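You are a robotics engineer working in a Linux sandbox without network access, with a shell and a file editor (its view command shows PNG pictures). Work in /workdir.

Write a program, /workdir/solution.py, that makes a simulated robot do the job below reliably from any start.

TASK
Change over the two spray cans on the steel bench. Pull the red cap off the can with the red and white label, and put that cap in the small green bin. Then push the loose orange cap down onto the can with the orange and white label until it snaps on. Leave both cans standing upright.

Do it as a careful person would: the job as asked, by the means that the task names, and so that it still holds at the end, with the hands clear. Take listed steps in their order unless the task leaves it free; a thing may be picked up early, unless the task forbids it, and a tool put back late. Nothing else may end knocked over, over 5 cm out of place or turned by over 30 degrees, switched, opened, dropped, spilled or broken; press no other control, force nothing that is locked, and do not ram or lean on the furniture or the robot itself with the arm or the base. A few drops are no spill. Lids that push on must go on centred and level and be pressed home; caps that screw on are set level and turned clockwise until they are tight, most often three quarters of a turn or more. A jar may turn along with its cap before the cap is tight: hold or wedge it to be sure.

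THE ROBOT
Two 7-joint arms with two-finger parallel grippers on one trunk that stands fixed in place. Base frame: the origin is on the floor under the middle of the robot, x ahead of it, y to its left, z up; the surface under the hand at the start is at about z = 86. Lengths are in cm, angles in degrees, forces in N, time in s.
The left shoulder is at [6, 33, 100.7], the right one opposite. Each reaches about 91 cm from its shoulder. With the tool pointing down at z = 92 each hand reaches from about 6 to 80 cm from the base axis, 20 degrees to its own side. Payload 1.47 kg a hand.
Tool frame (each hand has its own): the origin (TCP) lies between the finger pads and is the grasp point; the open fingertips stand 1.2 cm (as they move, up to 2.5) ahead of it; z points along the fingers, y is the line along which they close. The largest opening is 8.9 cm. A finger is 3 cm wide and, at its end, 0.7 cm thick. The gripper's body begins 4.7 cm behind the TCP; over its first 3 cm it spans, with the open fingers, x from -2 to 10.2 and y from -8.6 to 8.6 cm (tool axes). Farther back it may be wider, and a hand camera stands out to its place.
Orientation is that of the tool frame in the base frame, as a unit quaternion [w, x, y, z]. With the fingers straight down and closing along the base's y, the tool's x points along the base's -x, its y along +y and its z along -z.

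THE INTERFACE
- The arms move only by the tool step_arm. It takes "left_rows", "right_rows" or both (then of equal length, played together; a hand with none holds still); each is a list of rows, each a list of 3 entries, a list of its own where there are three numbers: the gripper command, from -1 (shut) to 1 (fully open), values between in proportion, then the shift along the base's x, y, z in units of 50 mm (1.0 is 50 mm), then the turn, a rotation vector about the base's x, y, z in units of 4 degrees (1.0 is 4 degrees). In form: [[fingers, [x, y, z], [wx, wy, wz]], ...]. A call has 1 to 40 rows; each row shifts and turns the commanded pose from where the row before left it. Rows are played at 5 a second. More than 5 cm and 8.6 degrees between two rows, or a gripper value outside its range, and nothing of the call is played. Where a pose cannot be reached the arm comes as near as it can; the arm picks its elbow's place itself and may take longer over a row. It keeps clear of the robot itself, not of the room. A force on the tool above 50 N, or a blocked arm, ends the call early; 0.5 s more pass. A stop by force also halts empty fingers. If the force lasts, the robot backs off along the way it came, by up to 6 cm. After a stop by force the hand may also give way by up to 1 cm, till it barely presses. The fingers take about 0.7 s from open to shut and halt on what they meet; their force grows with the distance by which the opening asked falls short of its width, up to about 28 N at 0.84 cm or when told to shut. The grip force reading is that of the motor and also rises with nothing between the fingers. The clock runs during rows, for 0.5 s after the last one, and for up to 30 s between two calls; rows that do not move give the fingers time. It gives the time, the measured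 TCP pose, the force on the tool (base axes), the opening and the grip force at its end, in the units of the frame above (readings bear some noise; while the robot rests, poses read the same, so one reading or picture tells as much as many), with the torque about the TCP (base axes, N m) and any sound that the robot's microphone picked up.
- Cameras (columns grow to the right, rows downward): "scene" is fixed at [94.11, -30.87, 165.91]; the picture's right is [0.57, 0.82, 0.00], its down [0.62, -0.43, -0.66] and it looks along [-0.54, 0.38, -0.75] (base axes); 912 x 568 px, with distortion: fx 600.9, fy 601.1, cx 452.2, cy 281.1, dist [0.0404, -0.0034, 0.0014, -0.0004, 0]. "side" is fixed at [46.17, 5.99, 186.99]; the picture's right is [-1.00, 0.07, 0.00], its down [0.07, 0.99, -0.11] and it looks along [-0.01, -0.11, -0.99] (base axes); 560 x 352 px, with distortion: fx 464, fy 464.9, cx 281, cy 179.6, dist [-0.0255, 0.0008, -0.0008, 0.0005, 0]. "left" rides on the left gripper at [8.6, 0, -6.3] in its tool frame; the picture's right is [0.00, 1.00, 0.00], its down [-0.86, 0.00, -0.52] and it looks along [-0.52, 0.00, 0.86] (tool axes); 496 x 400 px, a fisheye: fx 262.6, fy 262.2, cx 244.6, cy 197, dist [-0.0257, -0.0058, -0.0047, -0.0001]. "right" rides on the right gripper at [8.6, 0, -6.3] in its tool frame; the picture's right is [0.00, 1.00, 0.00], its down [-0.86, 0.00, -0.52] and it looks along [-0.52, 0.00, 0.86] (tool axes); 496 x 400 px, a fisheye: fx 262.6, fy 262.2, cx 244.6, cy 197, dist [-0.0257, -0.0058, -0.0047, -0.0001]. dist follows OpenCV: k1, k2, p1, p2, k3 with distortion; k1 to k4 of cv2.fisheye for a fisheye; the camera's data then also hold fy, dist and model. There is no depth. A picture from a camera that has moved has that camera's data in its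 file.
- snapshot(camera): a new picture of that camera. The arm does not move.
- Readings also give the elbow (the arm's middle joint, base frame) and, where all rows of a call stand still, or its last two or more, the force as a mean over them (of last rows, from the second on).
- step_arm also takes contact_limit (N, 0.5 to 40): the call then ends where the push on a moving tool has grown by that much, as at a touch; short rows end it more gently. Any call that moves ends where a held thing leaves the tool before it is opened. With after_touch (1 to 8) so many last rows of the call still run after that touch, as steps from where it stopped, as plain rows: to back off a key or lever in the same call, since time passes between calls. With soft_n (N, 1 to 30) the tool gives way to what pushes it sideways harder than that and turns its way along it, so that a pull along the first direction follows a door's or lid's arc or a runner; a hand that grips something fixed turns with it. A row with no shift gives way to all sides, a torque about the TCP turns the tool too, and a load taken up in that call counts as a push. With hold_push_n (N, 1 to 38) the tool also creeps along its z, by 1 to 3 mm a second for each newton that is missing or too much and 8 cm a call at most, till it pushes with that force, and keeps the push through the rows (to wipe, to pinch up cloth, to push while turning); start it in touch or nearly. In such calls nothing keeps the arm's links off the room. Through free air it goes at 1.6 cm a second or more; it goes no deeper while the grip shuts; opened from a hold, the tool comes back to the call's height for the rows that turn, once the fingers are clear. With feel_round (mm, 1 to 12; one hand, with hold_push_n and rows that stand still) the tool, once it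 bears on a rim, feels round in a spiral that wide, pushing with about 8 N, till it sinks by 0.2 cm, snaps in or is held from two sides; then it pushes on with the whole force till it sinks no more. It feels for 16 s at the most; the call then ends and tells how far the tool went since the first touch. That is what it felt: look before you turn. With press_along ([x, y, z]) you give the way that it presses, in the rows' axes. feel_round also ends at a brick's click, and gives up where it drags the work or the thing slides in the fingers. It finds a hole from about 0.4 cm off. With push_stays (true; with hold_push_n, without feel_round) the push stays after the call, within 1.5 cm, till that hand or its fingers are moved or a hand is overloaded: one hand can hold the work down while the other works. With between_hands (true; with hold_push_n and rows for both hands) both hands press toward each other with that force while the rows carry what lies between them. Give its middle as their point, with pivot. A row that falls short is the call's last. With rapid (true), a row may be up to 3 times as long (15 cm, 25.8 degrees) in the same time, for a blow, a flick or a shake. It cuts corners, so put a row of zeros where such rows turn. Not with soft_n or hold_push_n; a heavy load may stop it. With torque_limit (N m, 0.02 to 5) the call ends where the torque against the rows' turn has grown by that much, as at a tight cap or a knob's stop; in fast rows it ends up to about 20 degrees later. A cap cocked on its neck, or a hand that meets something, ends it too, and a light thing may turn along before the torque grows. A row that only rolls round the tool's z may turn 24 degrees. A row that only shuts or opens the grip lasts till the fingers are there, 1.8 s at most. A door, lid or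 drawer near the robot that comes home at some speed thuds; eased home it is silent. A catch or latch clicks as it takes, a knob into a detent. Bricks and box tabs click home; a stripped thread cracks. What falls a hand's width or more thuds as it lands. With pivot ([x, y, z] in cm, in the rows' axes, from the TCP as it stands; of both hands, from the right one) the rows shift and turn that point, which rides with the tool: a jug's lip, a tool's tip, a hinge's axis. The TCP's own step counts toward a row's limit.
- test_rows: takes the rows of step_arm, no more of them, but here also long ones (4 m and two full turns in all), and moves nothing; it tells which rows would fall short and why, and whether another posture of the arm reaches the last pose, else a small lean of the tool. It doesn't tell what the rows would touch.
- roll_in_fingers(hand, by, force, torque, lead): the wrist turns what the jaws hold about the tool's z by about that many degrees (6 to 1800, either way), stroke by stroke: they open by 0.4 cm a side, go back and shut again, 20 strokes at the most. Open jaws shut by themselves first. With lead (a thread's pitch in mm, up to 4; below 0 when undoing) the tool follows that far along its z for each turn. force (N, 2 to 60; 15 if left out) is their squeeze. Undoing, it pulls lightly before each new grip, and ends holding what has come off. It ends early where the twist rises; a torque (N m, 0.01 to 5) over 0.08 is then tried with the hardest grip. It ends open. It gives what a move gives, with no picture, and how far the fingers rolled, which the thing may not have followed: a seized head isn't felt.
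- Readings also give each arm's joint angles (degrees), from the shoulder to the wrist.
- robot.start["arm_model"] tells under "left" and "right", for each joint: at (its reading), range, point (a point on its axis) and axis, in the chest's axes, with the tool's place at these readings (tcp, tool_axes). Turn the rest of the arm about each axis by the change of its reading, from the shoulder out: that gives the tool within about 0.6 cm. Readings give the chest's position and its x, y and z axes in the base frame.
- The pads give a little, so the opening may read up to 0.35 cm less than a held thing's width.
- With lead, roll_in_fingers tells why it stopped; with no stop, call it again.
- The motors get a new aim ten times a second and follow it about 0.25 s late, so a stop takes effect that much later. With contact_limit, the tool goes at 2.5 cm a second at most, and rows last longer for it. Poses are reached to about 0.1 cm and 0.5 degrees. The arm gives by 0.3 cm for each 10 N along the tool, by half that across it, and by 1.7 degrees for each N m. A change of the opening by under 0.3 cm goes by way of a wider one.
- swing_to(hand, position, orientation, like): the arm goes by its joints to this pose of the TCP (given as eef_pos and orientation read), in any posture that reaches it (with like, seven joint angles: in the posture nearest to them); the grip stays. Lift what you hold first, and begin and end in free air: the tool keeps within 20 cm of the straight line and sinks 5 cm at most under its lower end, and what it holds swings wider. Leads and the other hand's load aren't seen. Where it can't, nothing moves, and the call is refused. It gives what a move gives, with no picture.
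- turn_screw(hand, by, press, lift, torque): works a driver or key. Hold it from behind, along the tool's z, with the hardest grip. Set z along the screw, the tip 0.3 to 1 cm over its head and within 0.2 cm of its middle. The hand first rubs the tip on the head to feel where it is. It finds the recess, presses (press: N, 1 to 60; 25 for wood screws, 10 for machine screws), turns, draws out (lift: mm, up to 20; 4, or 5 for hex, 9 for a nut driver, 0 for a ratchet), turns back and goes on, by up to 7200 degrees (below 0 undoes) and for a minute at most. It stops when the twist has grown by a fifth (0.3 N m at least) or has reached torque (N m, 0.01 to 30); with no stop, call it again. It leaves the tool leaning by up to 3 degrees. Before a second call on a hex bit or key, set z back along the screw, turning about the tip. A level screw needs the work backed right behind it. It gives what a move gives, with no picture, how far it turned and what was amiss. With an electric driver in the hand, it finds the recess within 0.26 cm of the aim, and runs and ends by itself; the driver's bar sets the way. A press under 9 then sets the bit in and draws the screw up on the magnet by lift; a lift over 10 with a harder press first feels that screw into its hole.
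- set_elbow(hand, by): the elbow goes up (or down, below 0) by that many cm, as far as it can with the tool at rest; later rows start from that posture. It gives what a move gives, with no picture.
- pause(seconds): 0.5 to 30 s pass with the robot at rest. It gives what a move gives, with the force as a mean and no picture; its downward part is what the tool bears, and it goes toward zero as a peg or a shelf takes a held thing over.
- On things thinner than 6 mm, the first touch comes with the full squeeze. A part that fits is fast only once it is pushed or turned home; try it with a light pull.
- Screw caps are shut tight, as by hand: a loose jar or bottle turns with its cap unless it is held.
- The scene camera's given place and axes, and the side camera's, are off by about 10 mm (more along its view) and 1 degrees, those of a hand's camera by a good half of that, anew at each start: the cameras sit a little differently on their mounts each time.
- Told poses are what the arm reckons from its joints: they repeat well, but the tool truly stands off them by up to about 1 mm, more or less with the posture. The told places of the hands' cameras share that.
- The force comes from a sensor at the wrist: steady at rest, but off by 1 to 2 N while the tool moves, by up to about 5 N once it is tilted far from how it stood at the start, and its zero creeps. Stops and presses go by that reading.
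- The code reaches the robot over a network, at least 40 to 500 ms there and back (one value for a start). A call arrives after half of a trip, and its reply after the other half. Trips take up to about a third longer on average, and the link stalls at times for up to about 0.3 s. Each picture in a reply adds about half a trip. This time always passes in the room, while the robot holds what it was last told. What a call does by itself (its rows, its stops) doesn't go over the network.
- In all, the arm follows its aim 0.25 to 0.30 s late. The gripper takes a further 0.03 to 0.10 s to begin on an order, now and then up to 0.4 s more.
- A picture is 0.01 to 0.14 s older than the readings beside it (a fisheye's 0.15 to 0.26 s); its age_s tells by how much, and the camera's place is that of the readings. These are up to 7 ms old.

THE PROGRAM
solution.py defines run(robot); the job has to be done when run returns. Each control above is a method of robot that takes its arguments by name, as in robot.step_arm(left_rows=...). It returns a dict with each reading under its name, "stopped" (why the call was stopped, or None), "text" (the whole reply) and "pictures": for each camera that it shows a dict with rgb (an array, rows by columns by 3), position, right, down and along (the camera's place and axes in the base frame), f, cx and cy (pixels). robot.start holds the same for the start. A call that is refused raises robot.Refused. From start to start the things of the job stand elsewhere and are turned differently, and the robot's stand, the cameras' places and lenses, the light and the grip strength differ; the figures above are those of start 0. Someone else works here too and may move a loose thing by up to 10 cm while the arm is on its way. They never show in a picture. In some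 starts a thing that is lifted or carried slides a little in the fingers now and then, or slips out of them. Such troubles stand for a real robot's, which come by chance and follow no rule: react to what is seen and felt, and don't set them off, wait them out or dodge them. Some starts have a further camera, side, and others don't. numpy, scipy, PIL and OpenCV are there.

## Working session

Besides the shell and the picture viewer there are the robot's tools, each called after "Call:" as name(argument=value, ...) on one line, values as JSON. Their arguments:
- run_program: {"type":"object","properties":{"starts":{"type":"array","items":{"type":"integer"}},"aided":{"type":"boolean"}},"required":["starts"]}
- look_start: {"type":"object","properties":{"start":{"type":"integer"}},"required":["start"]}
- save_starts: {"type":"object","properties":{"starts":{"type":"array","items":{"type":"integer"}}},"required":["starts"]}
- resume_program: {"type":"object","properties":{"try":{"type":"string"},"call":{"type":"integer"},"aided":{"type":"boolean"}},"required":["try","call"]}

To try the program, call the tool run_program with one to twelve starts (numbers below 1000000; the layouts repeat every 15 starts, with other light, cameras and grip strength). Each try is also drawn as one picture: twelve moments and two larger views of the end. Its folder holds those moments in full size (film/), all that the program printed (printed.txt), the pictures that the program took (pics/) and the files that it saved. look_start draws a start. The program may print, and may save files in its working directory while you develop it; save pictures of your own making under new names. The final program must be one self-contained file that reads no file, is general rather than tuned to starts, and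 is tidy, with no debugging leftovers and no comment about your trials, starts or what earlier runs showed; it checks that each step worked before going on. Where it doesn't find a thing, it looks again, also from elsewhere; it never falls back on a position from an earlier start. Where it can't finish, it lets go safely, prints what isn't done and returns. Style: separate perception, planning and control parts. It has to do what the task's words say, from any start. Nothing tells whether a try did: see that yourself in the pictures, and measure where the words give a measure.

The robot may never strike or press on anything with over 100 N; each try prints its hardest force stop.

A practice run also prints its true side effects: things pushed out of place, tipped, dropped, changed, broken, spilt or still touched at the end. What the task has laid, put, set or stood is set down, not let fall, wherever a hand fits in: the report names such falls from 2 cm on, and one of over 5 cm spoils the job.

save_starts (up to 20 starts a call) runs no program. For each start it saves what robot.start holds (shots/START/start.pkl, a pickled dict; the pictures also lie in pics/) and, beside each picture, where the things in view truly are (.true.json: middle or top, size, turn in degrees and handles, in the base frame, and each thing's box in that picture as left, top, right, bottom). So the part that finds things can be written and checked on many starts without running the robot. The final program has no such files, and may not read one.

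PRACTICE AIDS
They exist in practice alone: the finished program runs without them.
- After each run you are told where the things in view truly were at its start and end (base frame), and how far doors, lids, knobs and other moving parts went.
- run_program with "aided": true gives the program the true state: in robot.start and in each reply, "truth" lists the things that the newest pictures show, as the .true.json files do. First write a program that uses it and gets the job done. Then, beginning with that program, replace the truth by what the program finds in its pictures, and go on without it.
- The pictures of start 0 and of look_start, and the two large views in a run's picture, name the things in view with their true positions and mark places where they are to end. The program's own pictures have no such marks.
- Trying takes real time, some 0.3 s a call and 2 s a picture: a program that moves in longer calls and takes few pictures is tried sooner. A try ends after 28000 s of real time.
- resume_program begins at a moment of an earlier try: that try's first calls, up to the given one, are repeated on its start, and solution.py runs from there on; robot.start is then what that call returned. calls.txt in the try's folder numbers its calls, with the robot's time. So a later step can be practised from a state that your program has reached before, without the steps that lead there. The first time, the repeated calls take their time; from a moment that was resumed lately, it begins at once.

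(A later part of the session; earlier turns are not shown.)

View /workdir/runs/027_start208333/film.png

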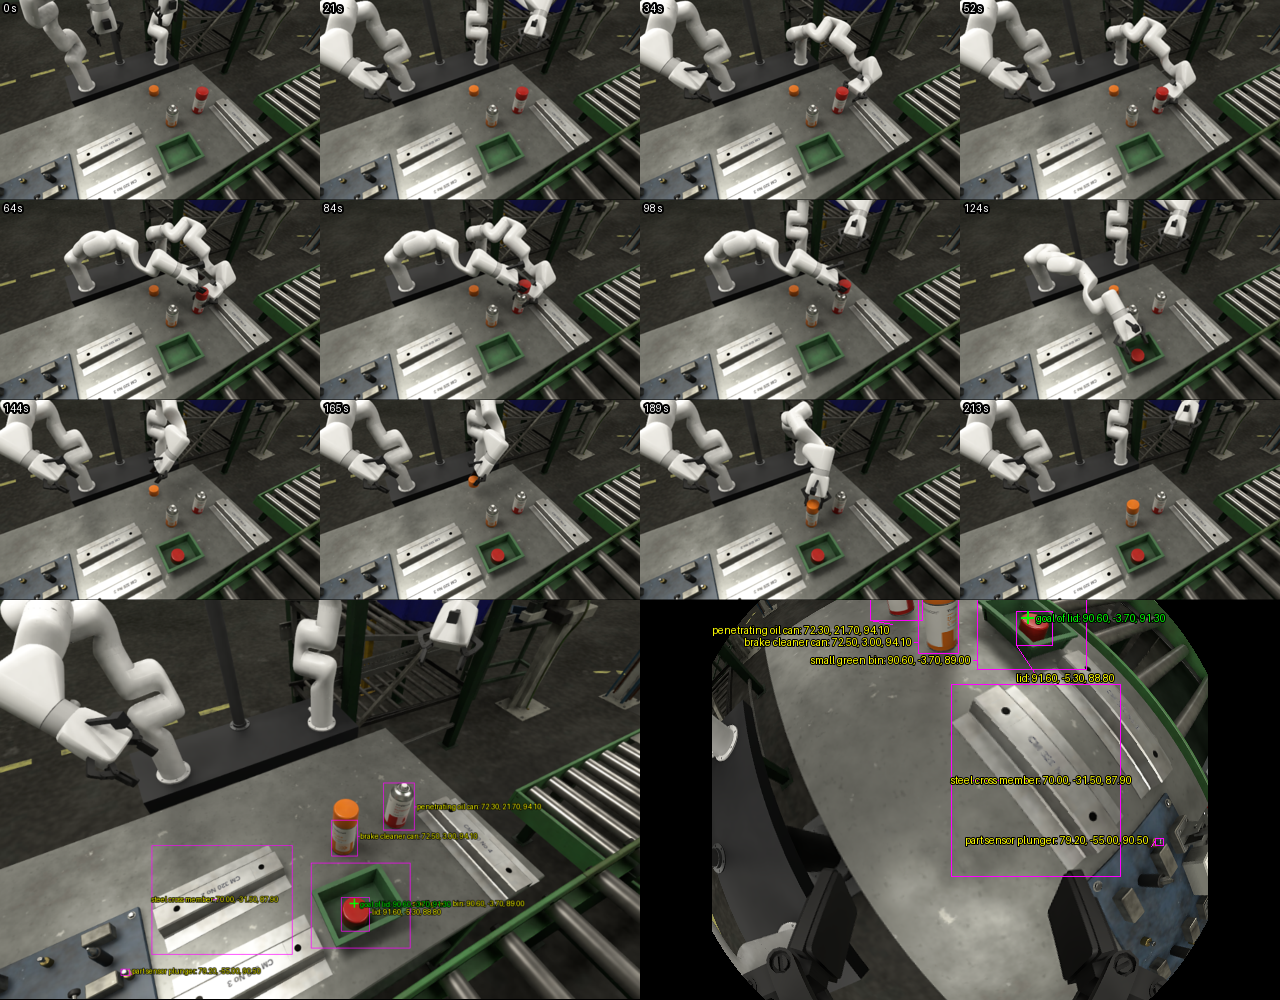

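View /workdir/runs/027_start377777/film.png

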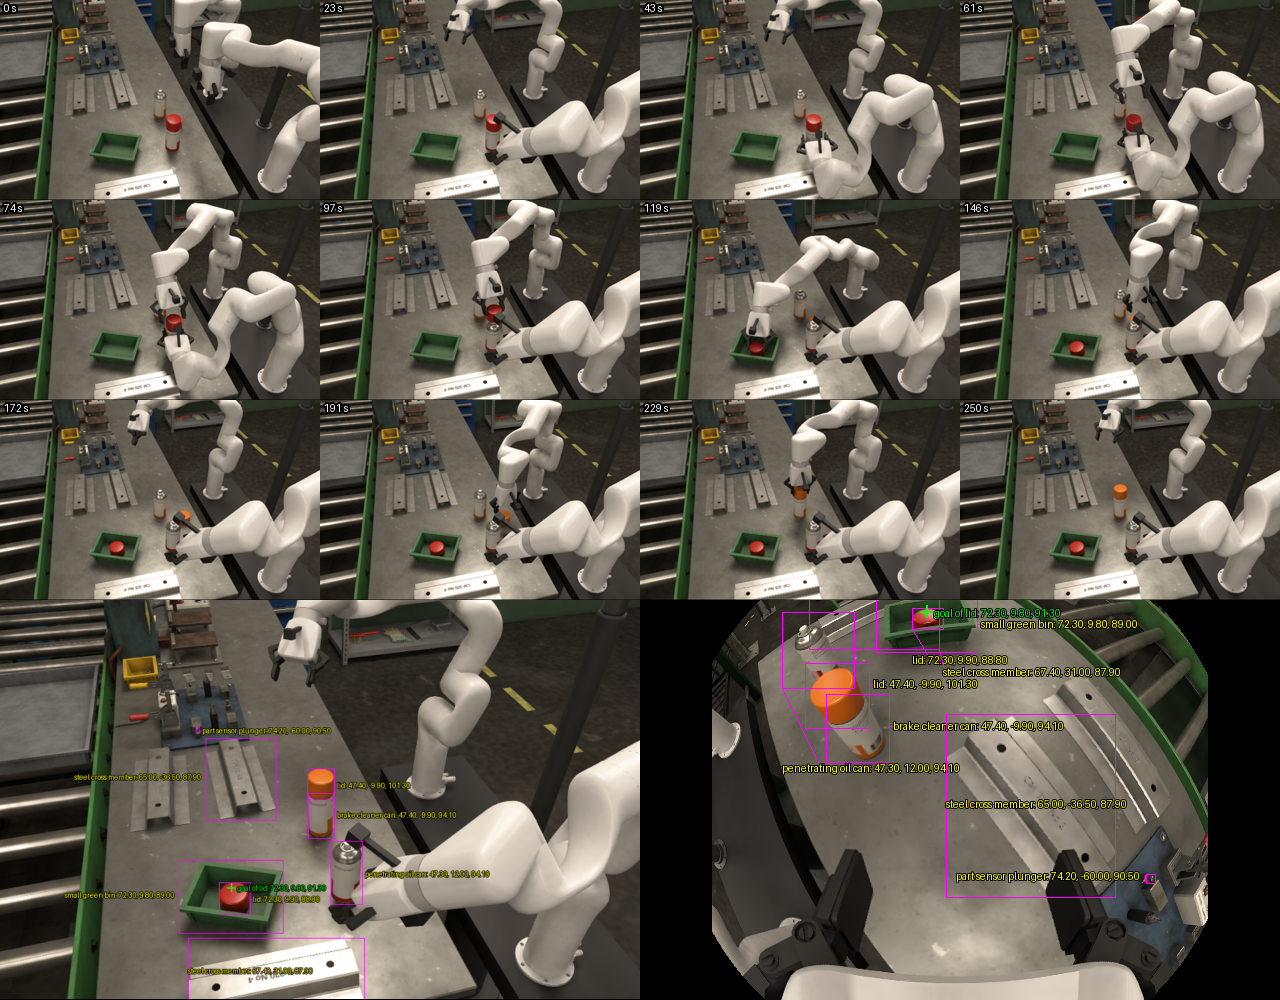

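View /workdir/runs/027_start828427/film.png

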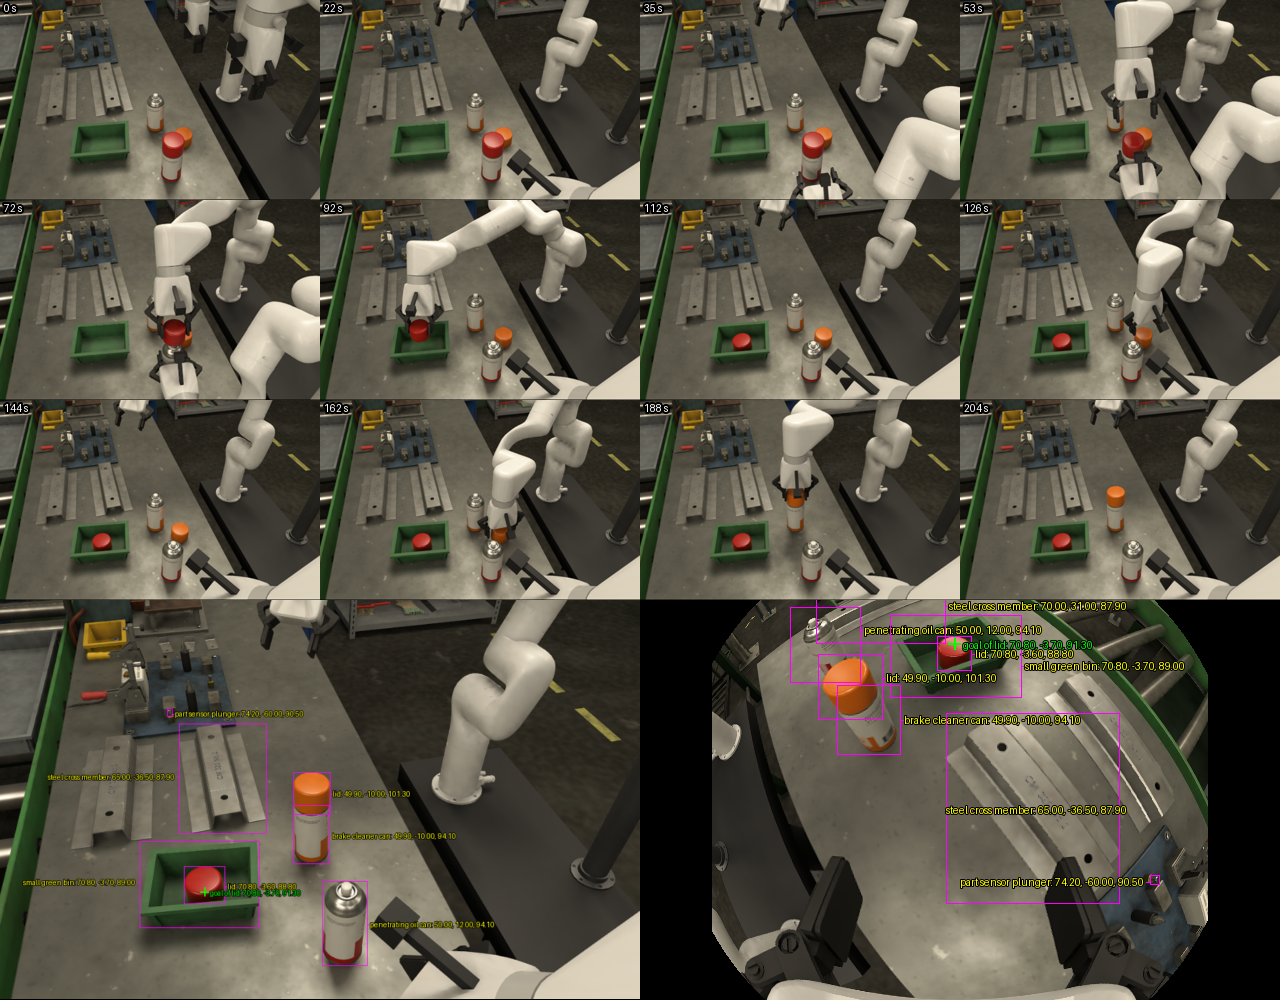

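```bash
cd /workdir && ls runs/027_start208333/film runs/027_start208333/pics | tail -30; grep -n "def orange_done" -A14 solution.py; grep -n "snapped\|click\|snap" solution.py | grep -v snapshot
```

```text
120_side.json
120_side.png
121_left.json
121_left.png
122_right.json
122_right.png
128_scene.json
128_scene.png
129_side.json
129_side.png
130_left.json
130_left.png
131_right.json
131_right.png
145_scene.json
145_scene.png
146_side.json
146_side.png
147_left.json
147_left.png
148_right.json
148_right.png
149_scene.json
149_scene.png
150_side.json
150_side.png
151_left.json
151_left.png
152_right.json
152_right.png
1400:    def orange_done(self):
1401-        return self.snapped and self.on_can("orange")
1402-
1403-    # Moving about
1404-
1405-    def choose(self, plans):
1406-        """The first plan that the robot can follow."""
1407-        for plan in plans:
1408-            if self.control.can_follow(plan):
1409-                return plan
1410-        raise NoWay("no clear way was found")
1411-
1412-    def travel(self, plans):
1413-        """Choose a plan and go to its first station."""
1414-        plan = self.choose(plans)
1:"""Change over two spray cans: red cap off and into the bin, orange cap snapped on.
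1327:        self.snapped = False
1401:        return self.snapped and self.on_can("orange")
1584:        """Lower the cap over the can's dome, which centres it, and push until it snaps."""
1587:        self.control.heard("snap")
1601:            self.snapped = self.control.heard("snap")
1602:            if self.snapped:
1606:            self.snapped = self.control.weigh(hand) > unladen + 1.5
1665:                  "the orange cap is not snapped on": self.orange_done(),
```

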